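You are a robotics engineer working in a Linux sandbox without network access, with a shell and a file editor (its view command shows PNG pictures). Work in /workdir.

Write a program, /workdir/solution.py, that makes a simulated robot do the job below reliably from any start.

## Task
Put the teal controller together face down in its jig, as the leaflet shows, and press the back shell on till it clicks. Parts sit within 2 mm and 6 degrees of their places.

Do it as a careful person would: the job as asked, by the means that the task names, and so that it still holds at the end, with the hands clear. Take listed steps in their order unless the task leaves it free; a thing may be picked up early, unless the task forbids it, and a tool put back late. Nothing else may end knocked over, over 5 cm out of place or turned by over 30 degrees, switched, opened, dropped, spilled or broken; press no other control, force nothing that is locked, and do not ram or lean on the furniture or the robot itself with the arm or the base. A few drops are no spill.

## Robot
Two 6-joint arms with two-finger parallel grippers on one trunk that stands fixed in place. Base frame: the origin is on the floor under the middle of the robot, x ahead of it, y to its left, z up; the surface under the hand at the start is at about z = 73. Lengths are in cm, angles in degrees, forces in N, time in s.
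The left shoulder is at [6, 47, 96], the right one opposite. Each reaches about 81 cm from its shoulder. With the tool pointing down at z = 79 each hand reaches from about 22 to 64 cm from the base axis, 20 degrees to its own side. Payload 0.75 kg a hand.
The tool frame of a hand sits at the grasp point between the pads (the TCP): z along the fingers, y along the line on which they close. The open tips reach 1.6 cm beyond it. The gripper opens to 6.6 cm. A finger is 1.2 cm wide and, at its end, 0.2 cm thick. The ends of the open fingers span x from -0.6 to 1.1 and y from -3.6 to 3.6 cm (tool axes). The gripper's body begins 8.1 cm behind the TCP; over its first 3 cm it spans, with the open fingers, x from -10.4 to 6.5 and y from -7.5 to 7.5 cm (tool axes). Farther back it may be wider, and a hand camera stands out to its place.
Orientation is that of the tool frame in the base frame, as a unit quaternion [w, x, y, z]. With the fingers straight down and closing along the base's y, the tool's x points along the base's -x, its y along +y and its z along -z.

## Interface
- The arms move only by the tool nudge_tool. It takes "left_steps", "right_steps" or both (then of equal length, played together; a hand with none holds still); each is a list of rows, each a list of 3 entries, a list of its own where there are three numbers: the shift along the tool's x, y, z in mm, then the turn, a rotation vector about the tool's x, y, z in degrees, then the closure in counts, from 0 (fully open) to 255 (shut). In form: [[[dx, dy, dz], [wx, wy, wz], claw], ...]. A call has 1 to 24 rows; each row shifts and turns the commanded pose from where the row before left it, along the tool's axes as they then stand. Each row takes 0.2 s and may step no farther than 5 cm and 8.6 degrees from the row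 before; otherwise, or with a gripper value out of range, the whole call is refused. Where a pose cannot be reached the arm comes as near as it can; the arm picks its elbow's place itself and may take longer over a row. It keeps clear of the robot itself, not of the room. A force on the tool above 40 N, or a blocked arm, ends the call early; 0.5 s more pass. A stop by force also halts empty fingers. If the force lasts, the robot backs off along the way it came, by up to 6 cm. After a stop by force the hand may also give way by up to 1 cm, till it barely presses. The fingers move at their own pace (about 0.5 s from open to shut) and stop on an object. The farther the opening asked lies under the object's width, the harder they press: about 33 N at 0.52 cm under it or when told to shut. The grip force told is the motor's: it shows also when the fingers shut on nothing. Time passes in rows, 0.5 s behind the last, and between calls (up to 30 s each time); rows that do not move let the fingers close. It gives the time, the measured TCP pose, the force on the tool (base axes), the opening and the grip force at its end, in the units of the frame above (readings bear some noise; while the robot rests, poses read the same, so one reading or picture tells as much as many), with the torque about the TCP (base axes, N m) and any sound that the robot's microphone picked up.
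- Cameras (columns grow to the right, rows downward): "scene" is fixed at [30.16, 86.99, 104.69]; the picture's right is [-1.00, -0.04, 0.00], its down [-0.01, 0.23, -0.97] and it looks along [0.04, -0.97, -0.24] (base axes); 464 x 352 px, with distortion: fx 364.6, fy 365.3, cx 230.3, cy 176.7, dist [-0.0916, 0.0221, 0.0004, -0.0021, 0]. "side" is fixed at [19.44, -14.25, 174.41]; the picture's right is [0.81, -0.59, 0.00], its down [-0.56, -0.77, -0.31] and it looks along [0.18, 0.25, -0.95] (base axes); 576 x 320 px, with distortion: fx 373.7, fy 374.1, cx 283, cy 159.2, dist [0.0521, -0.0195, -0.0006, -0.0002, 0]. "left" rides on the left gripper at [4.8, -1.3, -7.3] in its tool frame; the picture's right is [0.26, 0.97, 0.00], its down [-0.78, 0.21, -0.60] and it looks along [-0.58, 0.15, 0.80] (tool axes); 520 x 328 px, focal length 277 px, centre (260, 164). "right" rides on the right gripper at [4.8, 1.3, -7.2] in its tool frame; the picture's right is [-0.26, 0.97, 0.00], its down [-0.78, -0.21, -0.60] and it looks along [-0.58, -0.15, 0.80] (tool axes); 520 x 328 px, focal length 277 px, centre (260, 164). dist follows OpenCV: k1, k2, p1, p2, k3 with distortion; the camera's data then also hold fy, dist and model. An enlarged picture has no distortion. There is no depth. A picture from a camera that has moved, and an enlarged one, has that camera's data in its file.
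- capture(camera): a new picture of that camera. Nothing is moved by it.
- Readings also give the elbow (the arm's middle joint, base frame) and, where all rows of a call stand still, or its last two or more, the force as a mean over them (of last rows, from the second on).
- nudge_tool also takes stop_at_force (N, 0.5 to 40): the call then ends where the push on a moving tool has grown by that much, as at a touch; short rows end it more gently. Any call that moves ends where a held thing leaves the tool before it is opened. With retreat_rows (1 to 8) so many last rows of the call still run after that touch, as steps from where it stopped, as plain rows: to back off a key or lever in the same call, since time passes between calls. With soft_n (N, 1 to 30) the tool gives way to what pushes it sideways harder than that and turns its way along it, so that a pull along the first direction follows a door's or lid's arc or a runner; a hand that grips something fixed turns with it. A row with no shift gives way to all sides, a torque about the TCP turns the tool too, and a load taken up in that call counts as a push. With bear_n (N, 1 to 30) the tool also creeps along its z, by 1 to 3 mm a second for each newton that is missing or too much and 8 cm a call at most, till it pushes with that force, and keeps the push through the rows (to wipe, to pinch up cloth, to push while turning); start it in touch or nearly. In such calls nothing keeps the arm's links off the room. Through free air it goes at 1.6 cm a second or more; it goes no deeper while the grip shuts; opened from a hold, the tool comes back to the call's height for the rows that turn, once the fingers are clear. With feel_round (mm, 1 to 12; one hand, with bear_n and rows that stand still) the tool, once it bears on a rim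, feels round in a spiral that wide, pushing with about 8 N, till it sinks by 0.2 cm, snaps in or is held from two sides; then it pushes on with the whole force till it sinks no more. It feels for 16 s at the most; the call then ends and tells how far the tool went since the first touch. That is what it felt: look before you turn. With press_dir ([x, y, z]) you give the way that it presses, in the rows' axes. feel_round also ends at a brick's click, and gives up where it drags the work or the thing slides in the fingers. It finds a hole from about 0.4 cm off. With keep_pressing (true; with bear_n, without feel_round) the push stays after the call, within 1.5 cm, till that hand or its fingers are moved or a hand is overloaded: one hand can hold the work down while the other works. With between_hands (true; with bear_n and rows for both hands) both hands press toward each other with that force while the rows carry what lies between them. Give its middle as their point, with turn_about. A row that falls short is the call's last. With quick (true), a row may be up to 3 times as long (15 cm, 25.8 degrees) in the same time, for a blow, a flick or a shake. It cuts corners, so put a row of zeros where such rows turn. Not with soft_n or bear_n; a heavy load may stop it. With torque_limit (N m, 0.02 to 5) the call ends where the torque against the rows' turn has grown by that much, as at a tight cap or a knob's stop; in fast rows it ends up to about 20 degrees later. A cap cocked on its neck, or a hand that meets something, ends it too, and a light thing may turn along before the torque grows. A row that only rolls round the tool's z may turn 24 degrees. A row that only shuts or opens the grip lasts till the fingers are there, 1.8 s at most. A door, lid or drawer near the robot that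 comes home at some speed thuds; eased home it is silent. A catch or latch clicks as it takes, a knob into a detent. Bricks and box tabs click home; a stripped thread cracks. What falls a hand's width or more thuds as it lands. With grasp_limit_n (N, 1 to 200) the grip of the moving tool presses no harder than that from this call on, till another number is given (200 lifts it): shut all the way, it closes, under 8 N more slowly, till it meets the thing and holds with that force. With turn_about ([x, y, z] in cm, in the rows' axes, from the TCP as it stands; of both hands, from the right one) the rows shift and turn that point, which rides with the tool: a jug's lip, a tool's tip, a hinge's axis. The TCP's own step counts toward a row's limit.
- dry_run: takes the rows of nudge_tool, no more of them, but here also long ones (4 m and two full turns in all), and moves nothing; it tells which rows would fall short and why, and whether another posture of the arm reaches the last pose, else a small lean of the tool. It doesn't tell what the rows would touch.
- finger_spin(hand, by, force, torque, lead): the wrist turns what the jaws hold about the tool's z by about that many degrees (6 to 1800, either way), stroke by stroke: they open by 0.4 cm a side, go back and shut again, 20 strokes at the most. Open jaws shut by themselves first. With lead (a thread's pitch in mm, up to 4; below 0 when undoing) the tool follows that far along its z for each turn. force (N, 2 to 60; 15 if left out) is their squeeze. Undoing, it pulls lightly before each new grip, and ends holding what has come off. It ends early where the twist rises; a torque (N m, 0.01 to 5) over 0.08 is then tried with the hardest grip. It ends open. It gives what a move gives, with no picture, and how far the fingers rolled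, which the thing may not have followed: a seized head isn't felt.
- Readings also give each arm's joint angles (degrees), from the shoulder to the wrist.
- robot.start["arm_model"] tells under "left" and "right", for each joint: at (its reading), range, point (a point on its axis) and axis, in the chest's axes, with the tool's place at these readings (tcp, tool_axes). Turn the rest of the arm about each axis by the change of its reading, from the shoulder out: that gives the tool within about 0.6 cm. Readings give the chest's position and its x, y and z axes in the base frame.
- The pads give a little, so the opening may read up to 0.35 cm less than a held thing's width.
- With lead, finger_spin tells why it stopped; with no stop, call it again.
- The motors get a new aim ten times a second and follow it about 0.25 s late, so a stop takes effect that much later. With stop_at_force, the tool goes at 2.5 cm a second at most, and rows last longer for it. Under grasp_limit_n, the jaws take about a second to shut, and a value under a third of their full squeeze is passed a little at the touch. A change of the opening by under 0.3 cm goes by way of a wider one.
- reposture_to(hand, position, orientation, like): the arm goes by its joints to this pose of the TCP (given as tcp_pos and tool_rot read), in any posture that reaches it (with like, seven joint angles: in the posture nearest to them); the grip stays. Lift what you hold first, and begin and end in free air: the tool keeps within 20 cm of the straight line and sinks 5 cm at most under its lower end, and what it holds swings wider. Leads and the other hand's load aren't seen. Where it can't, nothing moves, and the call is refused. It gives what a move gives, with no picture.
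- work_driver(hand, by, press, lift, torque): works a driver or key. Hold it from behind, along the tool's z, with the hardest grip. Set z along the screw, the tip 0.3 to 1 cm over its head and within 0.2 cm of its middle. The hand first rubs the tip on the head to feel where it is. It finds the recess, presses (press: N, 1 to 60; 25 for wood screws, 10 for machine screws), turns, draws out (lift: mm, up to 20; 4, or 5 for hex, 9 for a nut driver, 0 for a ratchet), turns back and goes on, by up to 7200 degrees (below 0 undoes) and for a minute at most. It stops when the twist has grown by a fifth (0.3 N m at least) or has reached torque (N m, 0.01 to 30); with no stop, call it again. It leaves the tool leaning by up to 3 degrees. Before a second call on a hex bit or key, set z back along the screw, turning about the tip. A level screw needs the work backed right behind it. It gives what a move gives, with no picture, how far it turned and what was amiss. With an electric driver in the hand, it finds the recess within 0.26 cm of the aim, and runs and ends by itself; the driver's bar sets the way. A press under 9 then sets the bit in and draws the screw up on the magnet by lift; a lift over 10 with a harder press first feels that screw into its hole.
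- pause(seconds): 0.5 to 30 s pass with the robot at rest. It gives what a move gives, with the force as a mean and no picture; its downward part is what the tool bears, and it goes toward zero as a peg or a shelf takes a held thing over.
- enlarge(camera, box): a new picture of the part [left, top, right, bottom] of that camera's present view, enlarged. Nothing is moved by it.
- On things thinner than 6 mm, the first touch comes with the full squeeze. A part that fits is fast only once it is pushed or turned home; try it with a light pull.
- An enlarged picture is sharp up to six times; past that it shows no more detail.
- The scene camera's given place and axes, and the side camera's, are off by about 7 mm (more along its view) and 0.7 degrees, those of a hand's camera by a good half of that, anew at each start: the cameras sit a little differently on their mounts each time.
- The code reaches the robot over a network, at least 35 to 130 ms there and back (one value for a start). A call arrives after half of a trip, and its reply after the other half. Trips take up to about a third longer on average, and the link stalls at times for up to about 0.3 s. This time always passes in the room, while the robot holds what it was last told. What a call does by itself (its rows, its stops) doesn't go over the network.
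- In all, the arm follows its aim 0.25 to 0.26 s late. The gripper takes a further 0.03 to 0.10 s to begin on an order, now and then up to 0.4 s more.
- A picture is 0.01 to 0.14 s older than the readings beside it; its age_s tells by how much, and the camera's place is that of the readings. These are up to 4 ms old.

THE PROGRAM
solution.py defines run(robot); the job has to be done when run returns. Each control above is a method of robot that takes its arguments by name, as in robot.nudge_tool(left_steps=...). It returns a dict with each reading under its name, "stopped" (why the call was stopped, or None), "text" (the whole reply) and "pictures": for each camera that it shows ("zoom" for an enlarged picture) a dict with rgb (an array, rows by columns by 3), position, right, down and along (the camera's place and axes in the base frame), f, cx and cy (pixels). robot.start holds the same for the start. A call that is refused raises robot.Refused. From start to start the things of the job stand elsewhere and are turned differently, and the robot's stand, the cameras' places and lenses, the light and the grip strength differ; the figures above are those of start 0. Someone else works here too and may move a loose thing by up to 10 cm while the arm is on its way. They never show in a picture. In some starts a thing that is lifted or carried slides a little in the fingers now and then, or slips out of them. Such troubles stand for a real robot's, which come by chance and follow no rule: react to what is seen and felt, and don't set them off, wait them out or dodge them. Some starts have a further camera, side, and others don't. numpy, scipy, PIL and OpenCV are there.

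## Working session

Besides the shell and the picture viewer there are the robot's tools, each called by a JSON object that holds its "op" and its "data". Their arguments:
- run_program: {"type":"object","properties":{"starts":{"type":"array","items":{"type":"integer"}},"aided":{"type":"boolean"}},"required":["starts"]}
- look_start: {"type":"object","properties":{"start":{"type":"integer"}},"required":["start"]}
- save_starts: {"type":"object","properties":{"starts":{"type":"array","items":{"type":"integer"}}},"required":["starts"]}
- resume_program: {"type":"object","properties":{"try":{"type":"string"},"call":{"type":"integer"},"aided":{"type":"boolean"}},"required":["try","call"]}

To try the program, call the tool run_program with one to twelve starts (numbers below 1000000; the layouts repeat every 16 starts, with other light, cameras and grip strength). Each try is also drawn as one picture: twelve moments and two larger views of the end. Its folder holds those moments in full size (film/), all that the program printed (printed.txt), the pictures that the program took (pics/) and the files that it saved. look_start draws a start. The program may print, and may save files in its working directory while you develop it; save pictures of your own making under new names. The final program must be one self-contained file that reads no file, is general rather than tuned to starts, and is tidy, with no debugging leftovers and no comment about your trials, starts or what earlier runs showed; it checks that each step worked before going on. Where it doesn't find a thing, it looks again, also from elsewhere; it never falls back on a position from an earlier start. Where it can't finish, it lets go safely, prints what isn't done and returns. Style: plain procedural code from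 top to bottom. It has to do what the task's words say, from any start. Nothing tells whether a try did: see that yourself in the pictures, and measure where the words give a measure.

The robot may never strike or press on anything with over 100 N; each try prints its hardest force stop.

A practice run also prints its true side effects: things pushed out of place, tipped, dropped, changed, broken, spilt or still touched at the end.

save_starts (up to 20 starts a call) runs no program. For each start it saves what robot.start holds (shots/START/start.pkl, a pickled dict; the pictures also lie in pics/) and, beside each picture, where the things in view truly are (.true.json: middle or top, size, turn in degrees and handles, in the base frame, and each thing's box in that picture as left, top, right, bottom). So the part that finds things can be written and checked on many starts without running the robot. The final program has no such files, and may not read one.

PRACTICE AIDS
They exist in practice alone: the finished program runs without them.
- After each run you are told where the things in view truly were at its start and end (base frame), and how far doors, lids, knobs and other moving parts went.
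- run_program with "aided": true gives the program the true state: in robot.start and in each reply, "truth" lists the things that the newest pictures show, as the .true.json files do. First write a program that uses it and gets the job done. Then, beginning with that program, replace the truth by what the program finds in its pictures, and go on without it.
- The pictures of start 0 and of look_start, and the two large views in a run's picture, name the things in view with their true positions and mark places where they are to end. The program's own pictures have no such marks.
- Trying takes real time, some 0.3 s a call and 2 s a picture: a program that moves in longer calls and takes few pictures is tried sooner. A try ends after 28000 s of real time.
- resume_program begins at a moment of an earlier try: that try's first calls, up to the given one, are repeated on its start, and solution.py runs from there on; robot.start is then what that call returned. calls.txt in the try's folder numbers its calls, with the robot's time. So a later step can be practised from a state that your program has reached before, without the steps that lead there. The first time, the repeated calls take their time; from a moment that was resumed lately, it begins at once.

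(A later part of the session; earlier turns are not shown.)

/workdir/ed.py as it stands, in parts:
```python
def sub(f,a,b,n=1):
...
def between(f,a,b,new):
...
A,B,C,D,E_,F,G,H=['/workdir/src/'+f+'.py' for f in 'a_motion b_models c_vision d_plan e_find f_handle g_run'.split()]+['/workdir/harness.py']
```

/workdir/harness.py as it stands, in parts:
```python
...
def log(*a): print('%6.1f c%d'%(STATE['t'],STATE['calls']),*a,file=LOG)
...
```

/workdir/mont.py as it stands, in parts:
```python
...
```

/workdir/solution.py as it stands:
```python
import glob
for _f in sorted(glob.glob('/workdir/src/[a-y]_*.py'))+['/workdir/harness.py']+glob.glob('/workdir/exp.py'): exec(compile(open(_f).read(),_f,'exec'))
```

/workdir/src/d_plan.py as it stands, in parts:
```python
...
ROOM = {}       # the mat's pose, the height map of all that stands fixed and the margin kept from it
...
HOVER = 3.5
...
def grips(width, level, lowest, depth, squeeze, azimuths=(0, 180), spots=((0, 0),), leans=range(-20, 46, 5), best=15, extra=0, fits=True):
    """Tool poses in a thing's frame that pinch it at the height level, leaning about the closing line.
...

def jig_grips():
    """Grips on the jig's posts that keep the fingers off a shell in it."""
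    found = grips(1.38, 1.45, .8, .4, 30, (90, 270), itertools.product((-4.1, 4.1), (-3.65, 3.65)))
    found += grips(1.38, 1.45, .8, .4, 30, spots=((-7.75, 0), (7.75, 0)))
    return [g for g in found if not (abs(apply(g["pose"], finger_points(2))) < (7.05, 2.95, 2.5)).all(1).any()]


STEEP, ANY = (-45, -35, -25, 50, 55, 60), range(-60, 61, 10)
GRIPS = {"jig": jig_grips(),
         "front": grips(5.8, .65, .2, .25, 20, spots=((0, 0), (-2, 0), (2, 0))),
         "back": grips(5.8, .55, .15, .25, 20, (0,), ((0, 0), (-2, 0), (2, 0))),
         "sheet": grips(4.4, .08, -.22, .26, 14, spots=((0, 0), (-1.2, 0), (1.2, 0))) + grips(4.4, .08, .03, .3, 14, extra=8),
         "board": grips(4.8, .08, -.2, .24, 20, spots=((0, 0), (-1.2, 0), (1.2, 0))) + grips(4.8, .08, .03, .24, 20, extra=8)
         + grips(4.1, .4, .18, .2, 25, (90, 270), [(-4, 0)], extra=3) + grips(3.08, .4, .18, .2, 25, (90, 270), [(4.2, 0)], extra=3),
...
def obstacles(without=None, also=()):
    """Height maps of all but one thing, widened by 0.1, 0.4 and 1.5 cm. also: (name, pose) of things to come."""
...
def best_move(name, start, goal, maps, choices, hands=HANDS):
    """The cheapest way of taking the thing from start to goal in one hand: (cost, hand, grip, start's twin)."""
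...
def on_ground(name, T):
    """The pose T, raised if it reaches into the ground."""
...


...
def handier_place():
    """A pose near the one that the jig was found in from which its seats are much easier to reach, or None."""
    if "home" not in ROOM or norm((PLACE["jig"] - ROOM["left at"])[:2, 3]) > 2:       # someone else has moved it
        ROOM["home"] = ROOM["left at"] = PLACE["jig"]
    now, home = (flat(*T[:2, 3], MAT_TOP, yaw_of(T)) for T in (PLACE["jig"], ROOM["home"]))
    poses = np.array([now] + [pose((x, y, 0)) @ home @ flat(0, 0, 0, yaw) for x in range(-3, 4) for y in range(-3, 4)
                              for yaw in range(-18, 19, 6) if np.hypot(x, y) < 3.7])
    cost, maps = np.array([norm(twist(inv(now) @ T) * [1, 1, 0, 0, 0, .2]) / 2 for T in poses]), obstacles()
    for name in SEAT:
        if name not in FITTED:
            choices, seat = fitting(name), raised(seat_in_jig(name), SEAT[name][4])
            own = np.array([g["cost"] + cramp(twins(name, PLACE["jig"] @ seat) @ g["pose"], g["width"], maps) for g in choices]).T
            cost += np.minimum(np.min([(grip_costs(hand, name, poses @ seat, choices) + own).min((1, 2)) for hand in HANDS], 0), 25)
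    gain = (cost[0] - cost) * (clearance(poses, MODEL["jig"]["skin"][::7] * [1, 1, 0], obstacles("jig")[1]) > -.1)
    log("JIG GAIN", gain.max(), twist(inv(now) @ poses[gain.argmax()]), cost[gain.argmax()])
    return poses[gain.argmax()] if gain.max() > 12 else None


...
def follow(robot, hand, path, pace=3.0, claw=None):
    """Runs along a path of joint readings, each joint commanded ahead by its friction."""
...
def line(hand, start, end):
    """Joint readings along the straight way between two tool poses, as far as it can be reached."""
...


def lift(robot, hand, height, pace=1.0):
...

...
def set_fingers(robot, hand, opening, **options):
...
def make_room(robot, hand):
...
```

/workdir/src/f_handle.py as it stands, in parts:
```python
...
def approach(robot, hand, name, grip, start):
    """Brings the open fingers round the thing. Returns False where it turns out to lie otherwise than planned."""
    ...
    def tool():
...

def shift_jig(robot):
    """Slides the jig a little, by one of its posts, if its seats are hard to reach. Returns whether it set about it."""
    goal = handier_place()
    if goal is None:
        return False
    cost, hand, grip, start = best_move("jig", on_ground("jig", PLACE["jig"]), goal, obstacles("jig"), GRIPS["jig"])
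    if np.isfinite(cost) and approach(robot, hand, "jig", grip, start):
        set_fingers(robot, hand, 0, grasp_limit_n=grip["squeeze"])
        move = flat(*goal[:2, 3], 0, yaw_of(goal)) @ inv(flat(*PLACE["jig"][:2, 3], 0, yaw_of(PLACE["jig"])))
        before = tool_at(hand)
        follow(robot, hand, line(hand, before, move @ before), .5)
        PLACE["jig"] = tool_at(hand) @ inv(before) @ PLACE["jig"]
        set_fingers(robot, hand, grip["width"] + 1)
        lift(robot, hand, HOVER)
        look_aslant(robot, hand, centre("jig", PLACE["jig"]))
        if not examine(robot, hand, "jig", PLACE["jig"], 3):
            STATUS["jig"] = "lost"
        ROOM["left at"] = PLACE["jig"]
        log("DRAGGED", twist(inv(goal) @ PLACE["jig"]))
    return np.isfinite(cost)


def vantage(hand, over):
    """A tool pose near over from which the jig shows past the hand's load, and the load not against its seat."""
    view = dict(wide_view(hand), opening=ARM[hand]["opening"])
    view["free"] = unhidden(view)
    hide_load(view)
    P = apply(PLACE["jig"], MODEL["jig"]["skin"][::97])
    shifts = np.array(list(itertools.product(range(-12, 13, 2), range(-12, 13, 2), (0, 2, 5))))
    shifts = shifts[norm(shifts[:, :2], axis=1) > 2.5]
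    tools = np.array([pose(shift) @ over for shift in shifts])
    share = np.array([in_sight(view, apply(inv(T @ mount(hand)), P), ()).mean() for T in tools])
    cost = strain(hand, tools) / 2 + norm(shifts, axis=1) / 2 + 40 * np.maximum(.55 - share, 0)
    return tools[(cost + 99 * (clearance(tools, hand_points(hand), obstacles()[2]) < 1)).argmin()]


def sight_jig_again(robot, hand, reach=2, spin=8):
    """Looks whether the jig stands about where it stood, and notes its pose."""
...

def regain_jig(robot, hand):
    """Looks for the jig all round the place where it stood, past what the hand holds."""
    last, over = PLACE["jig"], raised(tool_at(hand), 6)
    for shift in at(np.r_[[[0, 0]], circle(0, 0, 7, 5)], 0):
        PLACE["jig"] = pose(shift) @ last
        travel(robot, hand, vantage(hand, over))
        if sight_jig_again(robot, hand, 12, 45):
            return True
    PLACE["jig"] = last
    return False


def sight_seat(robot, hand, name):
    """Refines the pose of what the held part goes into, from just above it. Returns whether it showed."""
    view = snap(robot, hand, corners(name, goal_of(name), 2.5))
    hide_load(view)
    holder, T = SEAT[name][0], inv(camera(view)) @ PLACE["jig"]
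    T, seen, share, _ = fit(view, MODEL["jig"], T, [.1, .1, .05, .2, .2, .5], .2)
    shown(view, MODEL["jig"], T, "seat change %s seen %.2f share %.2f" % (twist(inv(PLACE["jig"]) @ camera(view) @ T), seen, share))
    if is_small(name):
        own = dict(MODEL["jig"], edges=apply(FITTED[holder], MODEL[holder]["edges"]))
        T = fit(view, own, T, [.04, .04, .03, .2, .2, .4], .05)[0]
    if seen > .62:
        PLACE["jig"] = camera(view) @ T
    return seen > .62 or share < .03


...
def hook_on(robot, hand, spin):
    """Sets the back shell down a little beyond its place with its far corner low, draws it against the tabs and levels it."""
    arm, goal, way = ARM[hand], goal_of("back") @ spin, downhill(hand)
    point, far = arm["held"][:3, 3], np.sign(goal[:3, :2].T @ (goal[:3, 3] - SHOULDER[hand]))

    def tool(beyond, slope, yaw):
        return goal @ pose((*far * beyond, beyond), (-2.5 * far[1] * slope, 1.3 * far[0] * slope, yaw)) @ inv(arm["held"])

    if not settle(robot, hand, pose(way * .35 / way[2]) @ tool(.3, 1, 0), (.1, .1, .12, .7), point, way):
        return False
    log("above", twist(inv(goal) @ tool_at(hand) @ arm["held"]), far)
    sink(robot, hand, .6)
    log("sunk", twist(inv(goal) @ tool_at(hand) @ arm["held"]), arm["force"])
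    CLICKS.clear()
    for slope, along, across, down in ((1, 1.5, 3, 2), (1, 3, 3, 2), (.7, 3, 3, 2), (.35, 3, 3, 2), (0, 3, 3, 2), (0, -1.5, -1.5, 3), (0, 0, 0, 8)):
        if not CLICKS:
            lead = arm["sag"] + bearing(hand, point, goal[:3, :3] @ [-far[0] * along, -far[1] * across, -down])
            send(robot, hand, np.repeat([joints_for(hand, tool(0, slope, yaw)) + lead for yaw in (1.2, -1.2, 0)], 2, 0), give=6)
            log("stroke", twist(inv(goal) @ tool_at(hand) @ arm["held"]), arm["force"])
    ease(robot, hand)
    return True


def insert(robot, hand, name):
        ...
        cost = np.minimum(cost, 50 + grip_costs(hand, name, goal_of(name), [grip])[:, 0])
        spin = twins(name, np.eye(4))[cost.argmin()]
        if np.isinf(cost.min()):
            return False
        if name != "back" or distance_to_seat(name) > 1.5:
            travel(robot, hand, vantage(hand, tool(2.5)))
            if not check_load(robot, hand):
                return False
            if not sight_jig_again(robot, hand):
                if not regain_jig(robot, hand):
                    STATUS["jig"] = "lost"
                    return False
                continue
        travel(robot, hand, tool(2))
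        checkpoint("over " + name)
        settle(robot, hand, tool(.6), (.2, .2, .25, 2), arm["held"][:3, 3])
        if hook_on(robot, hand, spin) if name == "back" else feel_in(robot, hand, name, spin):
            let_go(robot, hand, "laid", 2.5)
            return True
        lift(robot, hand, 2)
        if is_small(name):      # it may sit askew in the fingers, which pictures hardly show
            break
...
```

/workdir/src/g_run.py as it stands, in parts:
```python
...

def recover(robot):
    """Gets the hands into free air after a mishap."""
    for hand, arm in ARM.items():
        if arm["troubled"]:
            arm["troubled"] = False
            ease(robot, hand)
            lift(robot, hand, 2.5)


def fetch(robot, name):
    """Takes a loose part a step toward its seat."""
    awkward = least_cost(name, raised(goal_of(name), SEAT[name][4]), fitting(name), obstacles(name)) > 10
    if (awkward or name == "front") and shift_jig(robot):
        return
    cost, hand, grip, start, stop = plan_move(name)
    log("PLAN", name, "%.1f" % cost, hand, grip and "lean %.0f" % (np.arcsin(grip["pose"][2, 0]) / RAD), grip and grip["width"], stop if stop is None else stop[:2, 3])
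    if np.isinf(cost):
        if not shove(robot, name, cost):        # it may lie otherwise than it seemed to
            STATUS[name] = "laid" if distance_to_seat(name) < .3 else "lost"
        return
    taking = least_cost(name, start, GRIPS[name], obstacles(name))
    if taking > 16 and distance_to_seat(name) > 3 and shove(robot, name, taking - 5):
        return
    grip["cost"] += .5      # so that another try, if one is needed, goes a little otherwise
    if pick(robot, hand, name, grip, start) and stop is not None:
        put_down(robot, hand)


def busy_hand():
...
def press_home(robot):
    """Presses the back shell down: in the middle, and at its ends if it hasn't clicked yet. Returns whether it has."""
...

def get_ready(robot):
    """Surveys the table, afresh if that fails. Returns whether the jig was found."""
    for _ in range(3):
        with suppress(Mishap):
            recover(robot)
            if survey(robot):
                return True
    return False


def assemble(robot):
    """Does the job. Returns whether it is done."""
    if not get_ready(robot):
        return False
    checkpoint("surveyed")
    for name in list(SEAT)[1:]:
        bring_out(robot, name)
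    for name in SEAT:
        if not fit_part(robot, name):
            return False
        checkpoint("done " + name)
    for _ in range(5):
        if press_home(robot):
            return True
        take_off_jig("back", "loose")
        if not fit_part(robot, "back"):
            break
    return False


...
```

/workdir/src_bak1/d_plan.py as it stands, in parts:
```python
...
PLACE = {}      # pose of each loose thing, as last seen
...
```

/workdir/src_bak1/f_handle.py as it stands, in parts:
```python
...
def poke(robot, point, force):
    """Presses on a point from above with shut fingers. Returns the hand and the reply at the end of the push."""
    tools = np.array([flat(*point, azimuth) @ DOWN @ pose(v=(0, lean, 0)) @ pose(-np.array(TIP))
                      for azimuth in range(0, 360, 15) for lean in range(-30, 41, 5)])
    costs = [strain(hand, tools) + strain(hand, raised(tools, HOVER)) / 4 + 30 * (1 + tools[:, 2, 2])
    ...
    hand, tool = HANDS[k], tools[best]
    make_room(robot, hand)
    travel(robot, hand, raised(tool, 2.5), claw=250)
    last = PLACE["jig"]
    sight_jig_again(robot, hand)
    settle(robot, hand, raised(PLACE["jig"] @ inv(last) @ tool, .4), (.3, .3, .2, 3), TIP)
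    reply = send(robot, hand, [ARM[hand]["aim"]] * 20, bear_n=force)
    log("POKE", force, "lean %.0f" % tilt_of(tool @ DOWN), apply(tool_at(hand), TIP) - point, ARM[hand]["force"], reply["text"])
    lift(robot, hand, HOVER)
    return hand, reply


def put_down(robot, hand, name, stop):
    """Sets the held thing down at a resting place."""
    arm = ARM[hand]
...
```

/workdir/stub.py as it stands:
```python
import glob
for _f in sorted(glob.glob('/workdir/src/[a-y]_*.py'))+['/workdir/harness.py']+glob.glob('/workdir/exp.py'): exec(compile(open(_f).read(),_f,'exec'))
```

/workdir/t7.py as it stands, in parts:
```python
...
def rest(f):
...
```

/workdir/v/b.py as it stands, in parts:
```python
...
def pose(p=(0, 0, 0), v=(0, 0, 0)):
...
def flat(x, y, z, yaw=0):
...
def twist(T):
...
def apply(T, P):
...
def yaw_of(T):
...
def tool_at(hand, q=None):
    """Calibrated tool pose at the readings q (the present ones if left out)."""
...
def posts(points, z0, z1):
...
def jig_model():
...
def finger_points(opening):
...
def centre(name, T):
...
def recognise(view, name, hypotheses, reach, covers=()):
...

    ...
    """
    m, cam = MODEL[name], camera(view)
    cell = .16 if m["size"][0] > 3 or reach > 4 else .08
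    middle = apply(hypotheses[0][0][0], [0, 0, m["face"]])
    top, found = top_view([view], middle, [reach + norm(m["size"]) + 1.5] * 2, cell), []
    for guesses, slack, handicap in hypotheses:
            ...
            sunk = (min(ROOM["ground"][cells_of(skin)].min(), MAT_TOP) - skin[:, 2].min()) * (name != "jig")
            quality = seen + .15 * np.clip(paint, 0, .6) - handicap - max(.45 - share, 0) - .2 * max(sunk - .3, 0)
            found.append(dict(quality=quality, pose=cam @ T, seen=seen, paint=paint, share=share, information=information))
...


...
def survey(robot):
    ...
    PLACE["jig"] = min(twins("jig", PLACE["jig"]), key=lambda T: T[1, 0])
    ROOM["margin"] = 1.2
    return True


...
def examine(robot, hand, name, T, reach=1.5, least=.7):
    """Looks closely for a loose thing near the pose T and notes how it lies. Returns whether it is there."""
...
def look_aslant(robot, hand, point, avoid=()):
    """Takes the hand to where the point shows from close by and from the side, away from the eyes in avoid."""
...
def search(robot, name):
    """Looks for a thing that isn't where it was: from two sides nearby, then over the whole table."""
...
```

```bash
cd /workdir && for s in 83 99 93; do echo == $s; awk '/CHECKPOINT done front/{f=1} /CHECKPOINT done key/{f=0} f' runs/045_start$s/log.txt | grep -v "DEVIATE\|settled\|RESYNC\|#  \|   #" | cut -c1-175 | head -52; done
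```

```text
== 83
 381.1 c185 CHECKPOINT done front
 381.1 c185 PLAN key 0.3 right lean -10 2.9 None
 384.6 c187 see#37 key r r1.5 q 0.84 seen 0.75 paint 1.00 share 1.00 next 0.84 [32.05 -8.47 73.29] yaw -46.7 tilt 20.6 err [0.25 0.1 ] yaw 37.3 tilt(true) 28 z 0.49 0.3s
 384.6 c188 see#38 key r r1.5 q 0.89 seen 0.80 paint 1.00 share 1.00 next 0.89 [31.83 -8.72 73.49] yaw 4.3 tilt 27.4 err [0.14 0.04] yaw -1.7 tilt(true) 28 z 0.69 1.3s
 384.6 c188 lies otherwise [  0.74   0.48   0.23  17.6  -20.79  -2.86]
 384.6 c188 PLAN key 0.4 right lean -10 2.9 None
 394.9 c191 see#39 key r r1.5 q 0.87 seen 0.78 paint 1.00 share 1.00 next 0.85 [32.15 -8.29 73.56] yaw -85.3 tilt 29.2 err [0.26 0.22] yaw -1.3 tilt(true) 28 z 0.76 0.6s
 394.9 c191 lies otherwise [  0.44   0.68   0.06  26.83 -16.32  -4.64]
 394.9 c191 PLAN key 1.5 right lean 5 2.9 None
 404.1 c194 see#40 key r r1.5 q 0.93 seen 0.84 paint 1.00 share 0.74 next 0.92 [32.24 -8.46 73.73] yaw -91.7 tilt 41.1 err [0.28 0.18] yaw -7.7 tilt(true) 28 z 0.93 0.6s
 404.1 c194 lies otherwise [  0.32   0.34  -0.07  11.27 -11.87   0.97]
 404.1 c194 PLAN key 2.2 right lean 5 2.9 None
 406.4 c196 see#41 key r r1.5 q 0.91 seen 0.82 paint 1.00 share 0.54 next 0.90 [32.13 -8.21 73.54] yaw -84.4 tilt 27.9 err [0.25 0.28] yaw -0.4 tilt(true) 28 z 0.74 1.2s
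 406.4 c196 lies otherwise [ -0.31  -0.29   0.21 -13.01  13.02  -1.12]
 406.4 c196 PLAN key 1.7 right lean 5 2.9 None
 409.9 c198 see#42 key r r1.5 q 0.92 seen 0.83 paint 1.00 share 0.72 next 0.92 [32.28 -8.22 73.7 ] yaw -82.7 tilt 40.2 err [0.29 0.26] yaw 1.3 tilt(true) 28 z 0.90 0.6s
 409.9 c198 lies otherwise [  0.32   0.08  -0.08   3.66 -11.72   0.31]
 409.9 c198 PLAN key 4.8 right lean 10 2.9 [35.42 -7.71]
 414.6 c200 see#43 key r r1.5 q 0.91 seen 0.82 paint 1.00 share 0.71 next 0.91 [32.39 -8.25 73.82] yaw -83.2 tilt 49.5 err [0.33 0.26] yaw 0.8 tilt(true) 28 z 1.02 0.4s
 417.9 c204 see#44 key r r0.6 q 0.87 seen 0.78 paint 1.00 share 1.00 next 0.86 [32.11 -8.23 73.55] yaw -92.7 tilt 27.7 err [0.23 0.27] yaw -8.7 tilt(true) 28 z 0.75 0.3s
 424.7 c210 shut 2.76 22.5 grip error [ -0.13   0.    -0.11  -0.73   0.27 -11.03]
 425.9 c212 see#45 key r r0.3 q 0.93 seen 0.84 paint 1.00 share 0.70 next 0.92 [32.34 -8.16 75.33] yaw -8.4 tilt 28.6  0.4s
 425.9 c212 held change [ 0.22  0.06  0.04  2.12 -0.52 -4.1 ] opening 2.76
 427.2 c213 STOP [35.42 -7.71 73.6 ]
 431.4 c215 see#46 key r r0.3 q 0.92 seen 0.83 paint 1.00 share 0.69 next 0.92 [35.38 -7.61 76.13] yaw -26.9 tilt 0.8  0.3s
 431.4 c215 held change [-0.02 -0.    0.01 -0.25  1.05  0.  ] opening 2.76
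 435.4 c219 put down at [35.41 -7.78 73.58]
 438.3 c221 PLAN key 0.3 right lean -10 2.9 None
 445.2 c224 see#47 key r r1.5 q 0.85 seen 0.76 paint 1.00 share 1.00 next 0.85 [35.4  -7.73 73.55] yaw 8.6 tilt 0.1 err [0.2  0.38] yaw 26.6 tilt(true) 0 z -0.05 0.8s
 447.7 c227 see#48 key r r0.6 q 0.88 seen 0.79 paint 1.00 share 1.00 next 0.88 [35.4  -7.73 73.58] yaw -16.6 tilt 0.6 err [0.2  0.37] yaw 1.4 tilt(true) 0 z -0.02 0.4s
 451.6 c231 shut 2.76 25.2 grip error [-0.05 -0.03 -0.02  0.42  1.   13.27]
 452.8 c233 see#49 key r r0.3 q 0.89 seen 0.80 paint 1.00 share 0.74 next 0.89 [35.53 -7.79 75.03] yaw 72.9 tilt 1.0  0.6s
 452.8 c233 held change [-0.06  0.    0.03  0.15  1.16 -0.34] opening 2.76
 458.8 c235 see#50 key r r0.3 q 0.89 seen 0.80 paint 1.00 share 0.74 next 0.89 [50.11 -5.28 79.89] yaw 1.2 tilt 0.3  0.4s
 458.8 c235 held change [-0.    0.01 -0.    0.11  0.01 -0.  ] opening 2.76
 458.8 c236 see#51 jig r r2.0 q 0.93 seen 0.84 paint 1.00 share 0.51 next 0.93 [52.29 -5.46 73.66] yaw -89.6 tilt 0.3  1.0s
 458.8 c236 jig change [-0.06  0.01  0.05 -0.24 -0.34 -0.11]
 461.9 c237 CHECKPOINT over key
 463.6 c240 see#52 seat change [ 0.01  0.04  0.01 -0.03 -0.02 -0.07] seen 0.80 share 0.18
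 468.6 c246 before [-0.    0.05  0.17]
 470.0 c247 after [-0.09 -0.13 -0.42] [-4.9 -4.   1.7]
 470.0 c248 see#53 seat change [ 0.07 -0.04  0.03  0.21  0.54 -0.17] seen 0.77 share 0.22
 470.0 c248 seen at [-0.02 -0.04 -0.41]
 470.0 c248 down [-0.02 -0.04 -0.41] [-4.9 -4.   1.7]
 474.5 c252 see#54 under [-0.    0.01 -0.11  0.14  0.16  0.44] seen 0.83 share 0.95
 474.5 c253 see#55 key r r0.4 q 0.94 seen 0.85 paint 1.00 share 0.74 next 0.94 [52.26 -9.59 74.3 ] yaw 0.3 tilt 0.2 err [0.36 0.51] yaw 0.3 tilt(true) 0 z 0.00 1.4s
 474.5 c253 SEATED key [-0.06 -0.04 -0.   -0.3   0.27 -0.24] 0.02 [74.3, 75.5] 0
== 99
 295.2 c146 CHECKPOINT done front
 295.2 c146 PLAN key 0.3 right lean -10 2.9 None
 299.3 c148 see#30 key r r1.5 q 0.86 seen 0.77 paint 1.00 share 1.00 next 0.86 [31.97 -8.48 73.47] yaw -39.9 tilt 20.0 err [0.18 0.1 ] yaw 44.1 tilt(true) 28 z 0.67 0.3s
 299.3 c148 lies otherwise [  0.45   0.26   0.18   7.81 -18.33  -1.44]
 299.3 c148 PLAN key 0.4 right lean -10 2.9 None
 302.9 c150 see#31 key r r1.5 q 0.83 seen 0.74 paint 1.00 share 0.99 next 0.83 [32.16 -8.32 73.51] yaw -45.2 tilt 27.8 err [0.28 0.18] yaw 38.8 tilt(true) 28 z 0.71 1.2s
 302.9 c151 see#32 key r r1.5 q 0.82 seen 0.76 paint 1.00 share 0.98 next 0.82 [32.14 -8.31 73.53] yaw -130.0 tilt 27.5 err [0.26 0.18] yaw 44.0 tilt(true) 28 z 0.73 3.4s
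 302.9 c151 lies otherwise [  0.12  -0.27   0.   -11.25  -5.03   2.01]
 302.9 c151 PLAN key 1.1 right lean -20 2.9 None
 320.3 c155 see#33 key r r1.5 q 0.80 seen 0.71 paint 1.00 share 1.00 next 0.80 [32.09 -8.27 73.48] yaw -42.3 tilt 28.7 err [0.2  0.23] yaw 41.7 tilt(true) 28 z 0.68 0.4s
 320.3 c156 see#34 key r r1.5 q 0.77 seen 0.71 paint 1.00 share 1.00 next 0.77 [32.09 -8.27 73.48] yaw -133.1 tilt 28.7 err [0.2  0.23] yaw 40.9 tilt(true) 28 z 0.68 1.7s
 323.8 c159 see#35 key r r0.6 q 0.78 seen 0.69 paint 1.00 share 1.00 next 0.78 [32.1  -8.26 73.5 ] yaw -128.0 tilt 28.6 err [0.22 0.24] yaw -44.0 tilt(true) 28 z 0.70 0.4s
 323.8 c160 see#36 key r r0.6 q 0.77 seen 0.71 paint 1.00 share 1.00 next 0.76 [32.09 -8.25 73.48] yaw -130.4 tilt 28.5 err [0.21 0.24] yaw 43.6 tilt(true) 28 z 0.68 2.0s
 328.9 c163 shut 2.77 22.6 grip error [ 0.1   0.1  -0.05 -0.2  -0.21 -0.57]
 330.1 c165 see#37 key r r0.3 q 0.74 seen 0.65 paint 1.00 share 0.76 next 0.74 [31.91 -8.   74.93] yaw 144.1 tilt 30.2  0.3s
 330.1 c165 held change [ 0.07  0.01  0.12 -1.51  1.21 12.09] opening 2.77
 339.0 c168 see#38 key r r0.3 q 0.85 seen 0.76 paint 1.00 share 0.76 next 0.85 [ 50.13 -11.46  78.1 ] yaw 38.7 tilt 0.7  0.9s
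 339.0 c168 held change [-0.07 -0.02  0.04 -0.06  0.72 -0.  ] opening 2.77
 339.0 c169 see#39 jig r r2.0 q 0.86 seen 0.77 paint 0.81 share 0.57 next 0.86 [52.35 -5.53 73.58] yaw -89.2 tilt 0.5  0.7s
 339.0 c169 jig change [-0.04  0.09 -0.01  0.    0.25  0.08]
 342.1 c170 CHECKPOINT over key
 343.9 c173 see#40 seat change [ 0.04 -0.07  0.05  0.29 -0.28  0.13] seen 0.71 share 0.34
 352.8 c184 before [ 0.12 -0.03  0.31]
 354.1 c185 after [ 0.13 -0.11  0.02] [-6.9 -6.1  9. ]
 355.9 c187 see#41 seat change [-0.    0.05 -0.    0.16 -0.05 -0.09] seen 0.73 share 0.34
 358.5 c190 before [0.11 0.05 0.32]
 359.9 c191 after [ 0.06 -0.02  0.04] [-1.4 -1.8  6.2]
 361.6 c193 see#42 seat change [-0.02  0.01 -0.    0.19 -0.1  -0.11] seen 0.72 share 0.34
 365.2 c197 before [ 0.01 -0.02  0.34]
 366.4 c198 after [-0.03 -0.08  0.04] [-5.  -4.9  7.5]
 368.2 c200 see#43 seat change [-0.01 -0.   -0.01  0.13 -0.14 -0.08] seen 0.73 share 0.34
 373.1 c206 before [0.24 0.17 0.34]
 374.4 c207 after [0.22 0.11 0.05] [-4.3 -3.5  7.2]
 376.2 c209 see#44 seat change [-0.    0.04 -0.01  0.22 -0.05 -0.08] seen 0.73 share 0.35
 378.7 c212 before [0.12 0.03 0.38]
 380.1 c213 after [ 0.09 -0.01  0.06] [-6.3 -5.2  7.4]
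 381.9 c215 see#45 seat change [-0.01  0.01  0.01  0.21 -0.05  0.  ] seen 0.72 share 0.33
 387.6 c222 before [0.07 0.11 0.28]
 389.0 c223 after [0.02 0.18 0.06] [-1.7 -1.5  5.9]
 393.3 c226 STOP [ 44.45 -11.63  73.6 ]
 398.0 c228 see#46 key r r0.3 q 0.81 seen 0.72 paint 1.00 share 0.76 next 0.81 [ 44.64 -11.44  76.46] yaw 22.8 tilt 0.2  0.3s
 398.0 c228 held change [-0.   -0.    0.   -0.22  0.29  0.  ] opening 2.77
 402.3 c232 put down at [ 44.22 -11.74  73.64]
 404.9 c234 PLAN key 0.4 right lean -10 2.9 None
 406.8 c236 see#47 key r r1.5 q 0.84 seen 0.75 paint 0.91 share 1.00 next 0.82 [ 44.2  -11.77  73.59] yaw 21.0 tilt 0.6 err [0.31 0.33] yaw -2.0 tilt(true) 0 z -0.01 0.3s
 406.8 c237 see#48 key r r1.5 q 0.84 seen 0.75 paint 0.91 share 1.00 next 0.84 [ 44.21 -11.77  73.61] yaw 21.8 tilt 0.8 err [0.32 0.33] yaw -1.2 tilt(true) 0 z 0.01 1.7s
 410.6 c240 see#49 key r r0.6 q 0.81 seen 0.73 paint 0.58 share 1.00 next 0.81 [ 44.2  -11.79  73.6 ] yaw 22.1 tilt 0.8 err [0.31 0.32] yaw -0.9 tilt(true) 0 z 0.00 0.4s
 410.6 c241 see#50 key r r0.6 q 0.83 seen 0.74 paint 0.58 share 1.00 next 0.82 [ 44.2  -11.78  73.61] yaw 21.7 tilt 0.8 err [0.3  0.32] yaw -1.3 tilt(true) 0 z 0.01 1.6s
 415.8 c244 shut 2.78 22.4 grip error [ 0.06  0.04  0.16 -0.74  0.57 36.14]
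 417.0 c246 see#51 key r r0.3 q 0.82 seen 0.73 paint 1.00 share 0.72 next 0.82 [ 44.02 -12.03  74.96] yaw 20.4 tilt 1.6  0.4s
 417.0 c246 held change [-0.02 -0.04  0.04 -0.67  0.98 -1.18] opening 2.78
 424.1 c249 see#52 key r r0.3 q 0.90 seen 0.81 paint 1.00 share 0.73 next 0.90 [ 50.5  -11.52  78.14] yaw 90.2 tilt 0.3  0.5s
== 93
 253.6 c125 CHECKPOINT done front
 253.6 c125 PLAN key 0.1 right lean -5 2.9 None
 262.4 c128 see#26 key r r1.5 q 0.93 seen 0.84 paint 1.00 share 1.00 next 0.93 [31.82  3.19 73.41] yaw -81.8 tilt 19.5 err [ 0.12 -0.24] yaw 19.2 tilt(true) 23 z 0.61 0.6s
 262.4 c128 lies otherwise [  0.4    0.19   0.25  11.66 -15.61  -1.25]
 262.4 c128 PLAN key 0.0 right lean -5 2.9 None
 266.6 c130 see#27 key r r1.5 q 0.92 seen 0.83 paint 1.00 share 1.00 next 0.92 [31.86  3.17 73.49] yaw -85.8 tilt 22.7 err [ 0.13 -0.24] yaw 15.2 tilt(true) 23 z 0.69 0.9s
 268.9 c133 see#28 key r r0.6 q 0.82 seen 0.73 paint 0.86 share 1.00 next 0.82 [31.78  3.17 73.5 ] yaw -106.2 tilt 21.9 err [ 0.05 -0.23] yaw -5.2 tilt(true) 23 z 0.70 1.1s
 268.9 c134 see#29 key r r0.6 q 0.84 seen 0.78 paint 0.75 share 1.00 next 0.83 [31.78  3.17 73.5 ] yaw 168.1 tilt 21.9 err [ 0.05 -0.23] yaw -0.9 tilt(true) 23 z 0.70 2.4s
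 276.0 c139 shut 2.77 23.1 grip error [ -0.02   0.    -0.04  -0.89   0.44 -18.79]
 277.1 c141 see#30 key r r0.3 q 0.83 seen 0.74 paint 1.00 share 0.75 next 0.82 [31.86  3.15 74.75] yaw -53.2 tilt 24.0  0.4s
 277.1 c141 held change [  0.06   0.    -0.01   2.27  -1.07 -39.75] opening 2.77
 285.0 c144 see#31 key r r0.3 q 0.92 seen 0.83 paint 1.00 share 0.73 next 0.92 [ 48.29 -12.86  78.48] yaw 38.6 tilt 0.6  0.6s
 285.0 c144 held change [-0.04 -0.04  0.04 -1.39  0.95  0.01] opening 2.77
 285.0 c145 see#32 jig r r2.0 q 0.94 seen 0.85 paint 1.00 share 0.68 next 0.94 [ 52.31 -11.36  73.66] yaw -89.9 tilt 0.3  0.4s
 285.0 c145 jig change [ 0.02  0.03  0.06 -0.51 -0.26  0.22]
 288.1 c146 CHECKPOINT over key
 289.8 c149 see#33 seat change [-0.03  0.04  0.03 -0.04  0.02  0.06] seen 0.83 share 0.41
 294.0 c154 before [0.09 0.04 0.27]
 295.3 c155 after [-0.05 -0.03 -0.01] [-0.2  1.   6. ]
 296.9 c157 see#34 seat change [-0.1   0.12  0.16  0.24  0.11  0.01] seen 0.81 share 0.38
 300.1 c161 before [0.11 0.01 0.31]
 301.5 c162 after [ 0.01 -0.03 -0.16] [-3.4 -2.4  6.4]
 302.2 c163 further [ 0.03 -0.01 -0.17] [-5.3 -3.3  7.4]
 303.0 c164 further [ 0.04 -0.01 -0.17] [-4.9 -4.   9.4]
 304.8 c166 see#35 seat change [ 0.07 -0.13 -0.06 -0.26  0.02  0.03] seen 0.83 share 0.42
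 306.7 c168 before [ 0.04 -0.01  0.31]
 308.1 c169 after [-0.1  -0.11 -0.06] [-6.1 -4.9  4.8]
 309.7 c171 see#36 seat change [ 0.02 -0.06 -0.03 -0.12 -0.07  0.27] seen 0.83 share 0.39
 312.9 c175 before [0.1  0.19 0.24]
 314.2 c176 after [ 0.02  0.13 -0.04] [-9.1 -6.4  5.6]
 315.8 c178 see#37 seat change [-0.01  0.    0.01 -0.01  0.03  0.05] seen 0.83 share 0.40
 318.2 c181 before [0.18 0.04 0.28]
 319.4 c182 after [ 0.03 -0.02 -0.03] [-8.7 -5.2  4.4]
 321.0 c184 see#38 seat change [ 0.02 -0.01  0.02  0.04 -0.05  0.01] seen 0.83 share 0.41
 322.9 c186 before [0.04 0.04 0.32]
 324.4 c187 after [-0.03  0.03 -0.03] [-7.6 -5.4  5. ]
 328.6 c190 STOP [ 44.45 -17.63  73.6 ]
 333.3 c192 see#39 key r r0.3 q 0.92 seen 0.83 paint 1.00 share 0.72 next 0.91 [ 44.51 -17.59  76.71] yaw -80.8 tilt 0.2  0.3s
 333.3 c192 held change [ 0.   -0.   -0.   -0.43  0.27 -0.  ] opening 2.77
 337.4 c196 put down at [ 44.41 -17.85  73.6 ]
 339.9 c198 PLAN key 0.0 right lean -5 2.9 None
 341.6 c200 see#40 key r r1.5 q 0.91 seen 0.82 paint 1.00 share 1.00 next 0.90 [ 44.42 -17.8   73.65] yaw -81.2 tilt 0.3 err [ 0.32 -0.3 ] yaw -0.2 tilt(true) 0 z 0.05 0.3s
 343.8 c203 see#41 key r r0.6 q 0.88 seen 0.79 paint 1.00 share 1.00 next 0.84 [ 44.4  -17.85  73.62] yaw -82.0 tilt 0.9 err [ 0.31 -0.34] yaw -1.0 tilt(true) 0 z 0.02 0.4s
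 347.9 c207 shut 2.74 22.8 grip error [ 0.11  0.11  0.16  0.01  0.07 37.43]
 349.1 c209 see#42 key r r0.3 q 0.88 seen 0.79 paint 1.00 share 0.71 next 0.88 [ 44.33 -17.87  75.18] yaw 9.3 tilt 1.0  0.6s
 349.1 c209 held change [-0.07 -0.05  0.05 -0.5   1.28  1.4 ] opening 2.74
 353.4 c211 see#43 key r r0.3 q 0.91 seen 0.82 paint 1.00 share 0.71 next 0.91 [ 53.93 -13.31  77.77] yaw 0.8 tilt 0.9  1.0s
 353.4 c211 held change [-0.    0.   -0.    0.11  0.07 -0.  ] opening 2.74
 353.4 c212 see#44 jig r r2.0 q 0.93 seen 0.84 paint 1.00 share 0.50 next 0.93 [ 52.33 -11.34  73.69] yaw -89.9 tilt 0.2  0.6s
 353.4 c212 jig change [ 0.02 -0.02 -0.01  0.1  -0.01 -0.07]
 356.7 c213 CHECKPOINT over key
 358.4 c216 see#45 seat change [ 0.01 -0.02  0.01 -0.04  0.   -0.02] seen 0.81 share 0.30
```

```bash
cd /workdir && rm -rf src_bak5 && cp -r src src_bak5 && cat ed.py && python3 - <<'E'
from ed import *
between(F,'def shift_jig(robot):','def vantage(','''def slide_jig(robot, goal):
    """Slides the jig to a pose nearby, by one of its posts. Returns whether it set about it."""
    cost, hand, grip, start = best_move("jig", on_ground("jig", PLACE["jig"]), goal, obstacles("jig"), GRIPS["jig"])
    if np.isinf(cost):
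        return False
    grip["cost"] += 1
    ROOM["slides"] += 1
    if approach(robot, hand, "jig", grip, start):
        set_fingers(robot, hand, 0, grasp_limit_n=grip["squeeze"])
        move = flat(*goal[:2, 3], 0, yaw_of(goal)) @ inv(flat(*PLACE["jig"][:2, 3], 0, yaw_of(PLACE["jig"])))
        before = tool_at(hand)
        with suppress(Mishap):
            follow(robot, hand, line(hand, before, move @ before), .5)
        PLACE["jig"] = ROOM["left at"] = tool_at(hand) @ inv(before) @ PLACE["jig"]
        set_fingers(robot, hand, grip["width"] + 1)
        lift(robot, hand, HOVER)
        look_aslant(robot, hand, centre("jig", PLACE["jig"]))
        if not examine(robot, hand, "jig", PLACE["jig"], 3):
            STATUS["jig"] = "lost"
        log("DRAGGED", twist(inv(goal) @ PLACE["jig"]))
    return True


''')
between(F,'def regain_jig(robot, hand):','def sight_seat(','')
sub(F,'''            if not sight_jig_again(robot, hand):
                if not regain_jig(robot, hand):
                    STATUS["jig"] = "lost"
                    return False
                continue
''','''            last = PLACE["jig"]
            if not sight_jig_again(robot, hand):
                if not (sight_jig_again(robot, hand, 12, 45) or search(robot, "jig")):
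                    return False
                log("REGAINED", twist(inv(last) @ PLACE["jig"]))
                if norm(twist(inv(last) @ PLACE["jig"]) * [1, 1, 0, 0, 0, .2]) > .8:
                    make_room(robot, hand)
                    continue
                PLACE["jig"] = last
                make_room(robot, hand)
''')
sub(F,'''                log("REGAINED", twist(inv(last) @ PLACE["jig"]))
                if norm(twist(inv(last) @ PLACE["jig"]) * [1, 1, 0, 0, 0, .2]) > .8:
                    make_room(robot, hand)
                    continue
                PLACE["jig"] = last
                make_room(robot, hand)
''','''                log("REGAINED", twist(inv(last) @ PLACE["jig"]))
                make_room(robot, hand)
                if norm(twist(inv(last) @ PLACE["jig"]) * [1, 1, 0, 0, 0, .2]) > .8:
                    continue
                PLACE["jig"] = last
''')
sub(F,'''        return goal @ pose((*far * beyond, beyond), (-2.5''','''        return goal @ pose(np.r_[far * [.2, .27], .3] * beyond, (-2.5''')
sub(F,'tool(.3, 1, 0)','tool(1, 1, 0)')
sub(E_,'''    cell = .16 if m["size"][0] > 3 or reach > 4 else .08
''','''    cell = .16 if m["size"][0] > 3 or reach > 4 else .08
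    enough = .25 if name == "jig" and reach < 2 else .45        # of its edges in sight
''')
sub(E_,'max(.45 - share, 0)','max(enough - share, 0)')
sub(E_,'''    ROOM["margin"] = 1.2
''','''    ROOM.update({"margin": 1.2, "home": PLACE["jig"], "left at": PLACE["jig"], "slides": 0})
''')
sub(D,'''    if "home" not in ROOM or norm((PLACE["jig"] - ROOM["left at"])[:2, 3]) > 2:       # someone else has moved it
        ROOM["home"] = ROOM["left at"] = PLACE["jig"]
''','')
sub(G,'''    if (awkward or name == "front") and shift_jig(robot):
        return
''','''    handier = handier_place() if (awkward or name == "front") and ROOM["slides"] < 6 else None
    if handier is not None and slide_jig(robot, handier):
        return
''')
sub(G,'''    recover(robot)
    hand = busy_hand()
''','''    recover(robot)
    if norm((PLACE["jig"] - ROOM["left at"])[:2, 3]) > 2:       # someone else has moved it
        ROOM["home"] = PLACE["jig"]
    ROOM["left at"], hand = PLACE["jig"], busy_hand()
''')
sub(G,'''def get_ready(robot):''','''def return_jig(robot):
    """Slides the jig part of the way back if the work has taken it far from where it stood."""
    for _ in range(2):
        away = twist(inv(ROOM["home"]) @ PLACE["jig"])
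        log("AWAY", away)
        if norm(away[:2]) > 4.3 or abs(away[5]) > 25:
            with suppress(Mishap):
                recover(robot)
                slide_jig(robot, ROOM["home"] @ flat(*away[:2] * .6, 0, away[5] * .8))


def get_ready(robot):''')
sub(G,'''        if press_home(robot):
            return True
''','''        if press_home(robot):
            return_jig(robot)
            return True
''')
E
grep -n "regain_jig\|shift_jig" src/*.py harness.py; sed -n '/^def insert/,/^def sight_in_seat/p' src/f_handle.py; grep -n "^ROOM" src/d_plan.py; cat sumry.py
```

```text
def sub(f,a,b,n=1):
    s=open(f).read(); assert s.count(a)>=1,(f,a); open(f,'w').write(s.replace(a,b,n))
def between(f,a,b,new):
    s=open(f).read(); i=s.index(a); j=s.index(b,i+1) if b else len(s); open(f,'w').write(s[:i]+new+s[j:])
A,B,C,D,E_,F,G,H=['/workdir/src/'+f+'.py' for f in 'a_motion b_models c_vision d_plan e_find f_handle g_run'.split()]+['/workdir/harness.py']
def insert(robot, hand, name):
    """Carries the held part to its seat and lets it go in there. Returns whether it did."""
    arm, (_, _, entry, _, release) = ARM[hand], SEAT[name]

    def tool(height):
        return raised(goal_of(name) @ spin, entry + height) @ inv(arm["held"])

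    for _ in range(3):
        grip = dict(pose=inv(arm["held"]), width=arm["width"])
        cost = grip_costs(hand, name, raised(goal_of(name), release), [grip], obstacles())[:, 0]
        cost = np.minimum(cost, 50 + grip_costs(hand, name, goal_of(name), [grip])[:, 0])
        spin = twins(name, np.eye(4))[cost.argmin()]
        if np.isinf(cost.min()):
            return False
        if name != "back" or distance_to_seat(name) > 1.5:
            travel(robot, hand, vantage(hand, tool(2.5)))
            if not check_load(robot, hand):
                return False
            last = PLACE["jig"]
            if not sight_jig_again(robot, hand):
                if not (sight_jig_again(robot, hand, 12, 45) or search(robot, "jig")):
                    return False
                log("REGAINED", twist(inv(last) @ PLACE["jig"]))
                make_room(robot, hand)
                if norm(twist(inv(last) @ PLACE["jig"]) * [1, 1, 0, 0, 0, .2]) > .8:
                    continue
                PLACE["jig"] = last
        travel(robot, hand, tool(2))
        checkpoint("over " + name)
        settle(robot, hand, tool(.6), (.2, .2, .25, 2), arm["held"][:3, 3])
        if hook_on(robot, hand, spin) if name == "back" else feel_in(robot, hand, name, spin):
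            let_go(robot, hand, "laid", 2.5)
            return True
        lift(robot, hand, 2)
        if is_small(name):      # it may sit askew in the fingers, which pictures hardly show
            break
    return False


def sight_in_seat(robot, hand, name):
5:ROOM = {}       # the mat's pose, the height map of all that stands fixed and the margin kept from it
import sys,re,glob
# one line per run: time, parts done, notable events
for d in sys.argv[1:]:
    L=open(d+'/log.txt').read().split('\n'); out=[]; 
    for l in L:
        m=re.match(r'\s*([\d.]+) c(\d+) (.*)',l)
        if not m: continue
        t,c,x=m.groups(); w=x.split()
        if x.startswith('CHECKPOINT done'): out.append('|')
        elif x.startswith('CHECKPOINT surv'): out.append('sv%d|'%float(t))
        elif w[0]=='PLAN': out.append(w[1][:3]+('*' if x.endswith(']') else ''))
        elif w[0]=='before': out.append('.')
        elif w[0]=='rubbed': out.append('r')
        elif w[0]=='above': out.append('h')
        elif w[0] in('SLIPPED','CRASH','SHOVE','DRAGGED','unsettled','BLOCKED'): out.append(f' {w[0]}@{c} ')
        elif w[0]=='STOPPED' and 'left the tool' not in x: out.append(f' STOP@{c} ')
        elif w[0]=='SOUND': out.append(f'<{w[-1]}>')
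        elif w[0]=='candidate': out.append('?')
        elif w[0]=='SEATED': out.append('s')
        elif x.startswith('lies otherwise'): out.append('~')
        elif x.startswith('PRESS 20'): out.append('P')
        elif w[0]=='END': out.append(' END%d c%s'%(float(t),c))
    print(d.split('/')[-1],''.join(out))
```

```bash
cd /workdir && cat t7.py | head -20; cat > t_j.py <<'E'
exec(open('t7.py').read().split('if __name__')[0])
rest('runs/045_start82/cp756.pkl')
G=GRIPS['jig']; print(len(G), MODEL['jig']['size'], MODEL['jig']['period'])
ok=[g for g in G if not (abs(apply(g["pose"], finger_points(2.4))) < (7.05, 2.95, 3.8)).all(1).any()]
print(len(ok))
import collections
print(collections.Counter((tuple(g['pose'][:2,3].round(0))) for g in G))
print(collections.Counter((tuple(g['pose'][:2,3].round(0))) for g in ok))
print(ROOM['home'][:2,3],PLACE['jig'][:2,3])
away = twist(inv(ROOM["home"]) @ PLACE["jig"]); print(away)
goal=ROOM["home"] @ flat(*away[:2] * .6, 0, away[5] * .8)
for ch in (G,ok):
    c,h,g,s=best_move("jig", on_ground("jig", PLACE["jig"]), goal, obstacles("jig"), ch); print(c,h,twist(g['pose']), any(g is o for o in ok))
E
python3 t_j.py
```

```text
from lib import *
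def rest(f):
    d=load(f)
    for k in ('ARM','PLACE','ROOM','FITTED','STATUS'): globals()[k].clear(); globals()[k].update(d[k])
    MODEL['jig']=d['jig']
def why(name):
    T=on_ground(name,PLACE[name]); maps=obstacles(name); ch=GRIPS[name]
    print(name,PLACE[name][:3,3],T[:3,3],tilt_of(T),yaw_of(T),'ground',ROOM['ground'][cells_of(T[:3,3])])
    for h in HANDS:
        tools=twins(name,T)[:,None]@np.array([g['pose'] for g in ch]); st=strain(h,tools)+strain(h,raised(tools,4.5))/4
        lev=abs(tools[...,2,1])<.4; ok=np.isfinite(st)&lev
        for i,j in sorted(zip(*np.nonzero(ok)),key=lambda ij:st[ij]+(tools[ij][2,1]/.15)**2)[:8]:
            w=ch[j]['width']; t=tools[i,j]; print(h,i,j,'w',w,'strain %.1f roll %.2f tilt %.0f'%(st[i,j],t[2,1],tilt_of(t@DOWN)),'fing %.2f body %.2f'%(clearance(t,np.r_[finger_points(w),finger_points(w+.6)],maps[0]),clearance(t,BODY,maps[2])))
if __name__=='__main__':
  for cp,o,name in (('runs/030_start26/cp387.pkl','runs/030_start26/o/088.pkl','yellow'),('runs/030_start18/cp470.pkl','runs/030_start18/o/103.pkl','yellow'),('runs/030_start30/cp663.pkl','runs/030_start30/o/156.pkl','motor')):
    rest(cp); PLACE[name]=load(o)['found'][0]['pose']
    t=time.time(); p=plan_move(name); print('PLAN',p[0],p[1],p[2] and (p[2]['width'],np.arcsin(p[2]['pose'][2,0])/RAD),p[4] is not None and (p[4][:3,3],tilt_of(p[4])),time.time()-t)
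    if p[4] is not None:
        PLACE[name]=p[4]; p=plan_move(name); print('THEN',p[0],p[1],p[2] and np.arcsin(p[2]['pose'][2,0])/RAD,p[4] is not None and (p[4][:3,3],tilt_of(p[4])))
    PLACE[name]=load(o)['found'][0]['pose']; print('shove',plan_shove(name)[:2])
66 [8.8  4.6  3.72] 360
54
Counter({(np.float64(-4.0), np.float64(-4.0)): 7, (np.float64(-4.0), np.float64(4.0)): 7, (np.float64(4.0), np.float64(-4.0)): 7, (np.float64(4.0), np.float64(4.0)): 7, (np.float64(-8.0), np.float64(0.0)): 6, (np.float64(8.0), np.float64(0.0)): 6, (np.float64(9.0), np.float64(0.0)): 5, (np.float64(-9.0), np.float64(0.0)): 5, (np.float64(-4.0), np.float64(5.0)): 4, (np.float64(4.0), np.float64(5.0)): 4, (np.float64(-4.0), np.float64(-5.0)): 4, (np.float64(4.0), np.float64(-5.0)): 4})
Counter({(np.float64(-4.0), np.float64(-4.0)): 5, (np.float64(-4.0), np.float64(4.0)): 5, (np.float64(4.0), np.float64(-4.0)): 5, (np.float64(4.0), np.float64(4.0)): 5, (np.float64(9.0), np.float64(0.0)): 5, (np.float64(-9.0), np.float64(0.0)): 5, (np.float64(-4.0), np.float64(5.0)): 4, (np.float64(4.0), np.float64(5.0)): 4, (np.float64(-4.0), np.float64(-5.0)): 4, (np.float64(4.0), np.float64(-5.0)): 4, (np.float64(-8.0), np.float64(0.0)): 4, (np.float64(8.0), np.float64(0.0)): 4})
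[56.77 -6.35] [52.23 -8.94]
[  1.18  -5.09  -0.01   0.02   0.32 -15.17]
0.30129797870180913 right [   4.1    -4.27    2.53 -119.27 -119.27  -15.7 ] True
0.30129797870180913 right [   4.1    -4.27    2.53 -119.27 -119.27  -15.7 ] True
```

```bash
cd /workdir && python3 - <<'E'
from ed import *
between(D,'def jig_grips():','STEEP, ANY','')
sub(D,'''GRIPS = {"jig": jig_grips(),
''','''GRIPS = {"jig": grips(1.38, 1.45, .8, .4, 30, (90, 270), itertools.product((-4.1, 4.1), (-3.65, 3.65)))
         + grips(1.38, 1.45, .8, .4, 30, spots=((-7.75, 0), (7.75, 0))),
''')
sub(F,'''    cost, hand, grip, start = best_move("jig", on_ground("jig", PLACE["jig"]), goal, obstacles("jig"), GRIPS["jig"])
''','''    shell = (7.05, 2.95, max(MODEL["jig"]["size"][2], 2.5))
    choices = [g for g in GRIPS["jig"] if not (abs(apply(g["pose"], finger_points(2))) < shell).all(1).any()]
    cost, hand, grip, start = best_move("jig", on_ground("jig", PLACE["jig"]), goal, obstacles("jig"), choices)
''')
sub(D,"ROOM = {}       # the mat's pose, the height map of all that stands fixed and the margin kept from it","ROOM = {}       # the mat's pose, the height map of all that stands fixed, the margin kept from it and the jig's moves")
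sub(G,'> 4.3 or','> 3.0 or')
sub('sumry.py',"'DRAGGED',","'DRAGGED','REGAINED',")
E
grep -n 'GRIPS\["jig"\]\|GRIPS\[name\]' src/*.py | head -20; python3 -c "
from lib import *
print(len(GRIPS['jig']), jig_model()['size'])"; cmp solution.py stub.py; ls exp.py
```

```text
src/d_plan.py:135:    return [g for g in GRIPS[name] if g["fits"]]
src/d_plan.py:214:    return direct if direct[0] <= 6 else min(direct, plan_stop(name, start, maps, GRIPS[name]), key=lambda plan: plan[0])
src/d_plan.py:232:    now, later = (least_cost(name, on_ground(name, PLACE[name]), GRIPS[name], obstacles(name, also))
src/d_plan.py:275:        onward = least_cost(name, end, GRIPS[name], maps) + length / 3
src/f_handle.py:149:    choices = [g for g in GRIPS["jig"] if not (abs(apply(g["pose"], finger_points(2))) < shell).all(1).any()]
src/g_run.py:26:    taking = least_cost(name, start, GRIPS[name], obstacles(name))
src/g_run.py:46:                cost, hand, grip, start, _ = plan_stop(name, on_ground(name, PLACE[name]), obstacles(name), GRIPS[name])
168 [8.8  4.6  1.85]
ls: cannot access 'exp.py': No such file or directory
```

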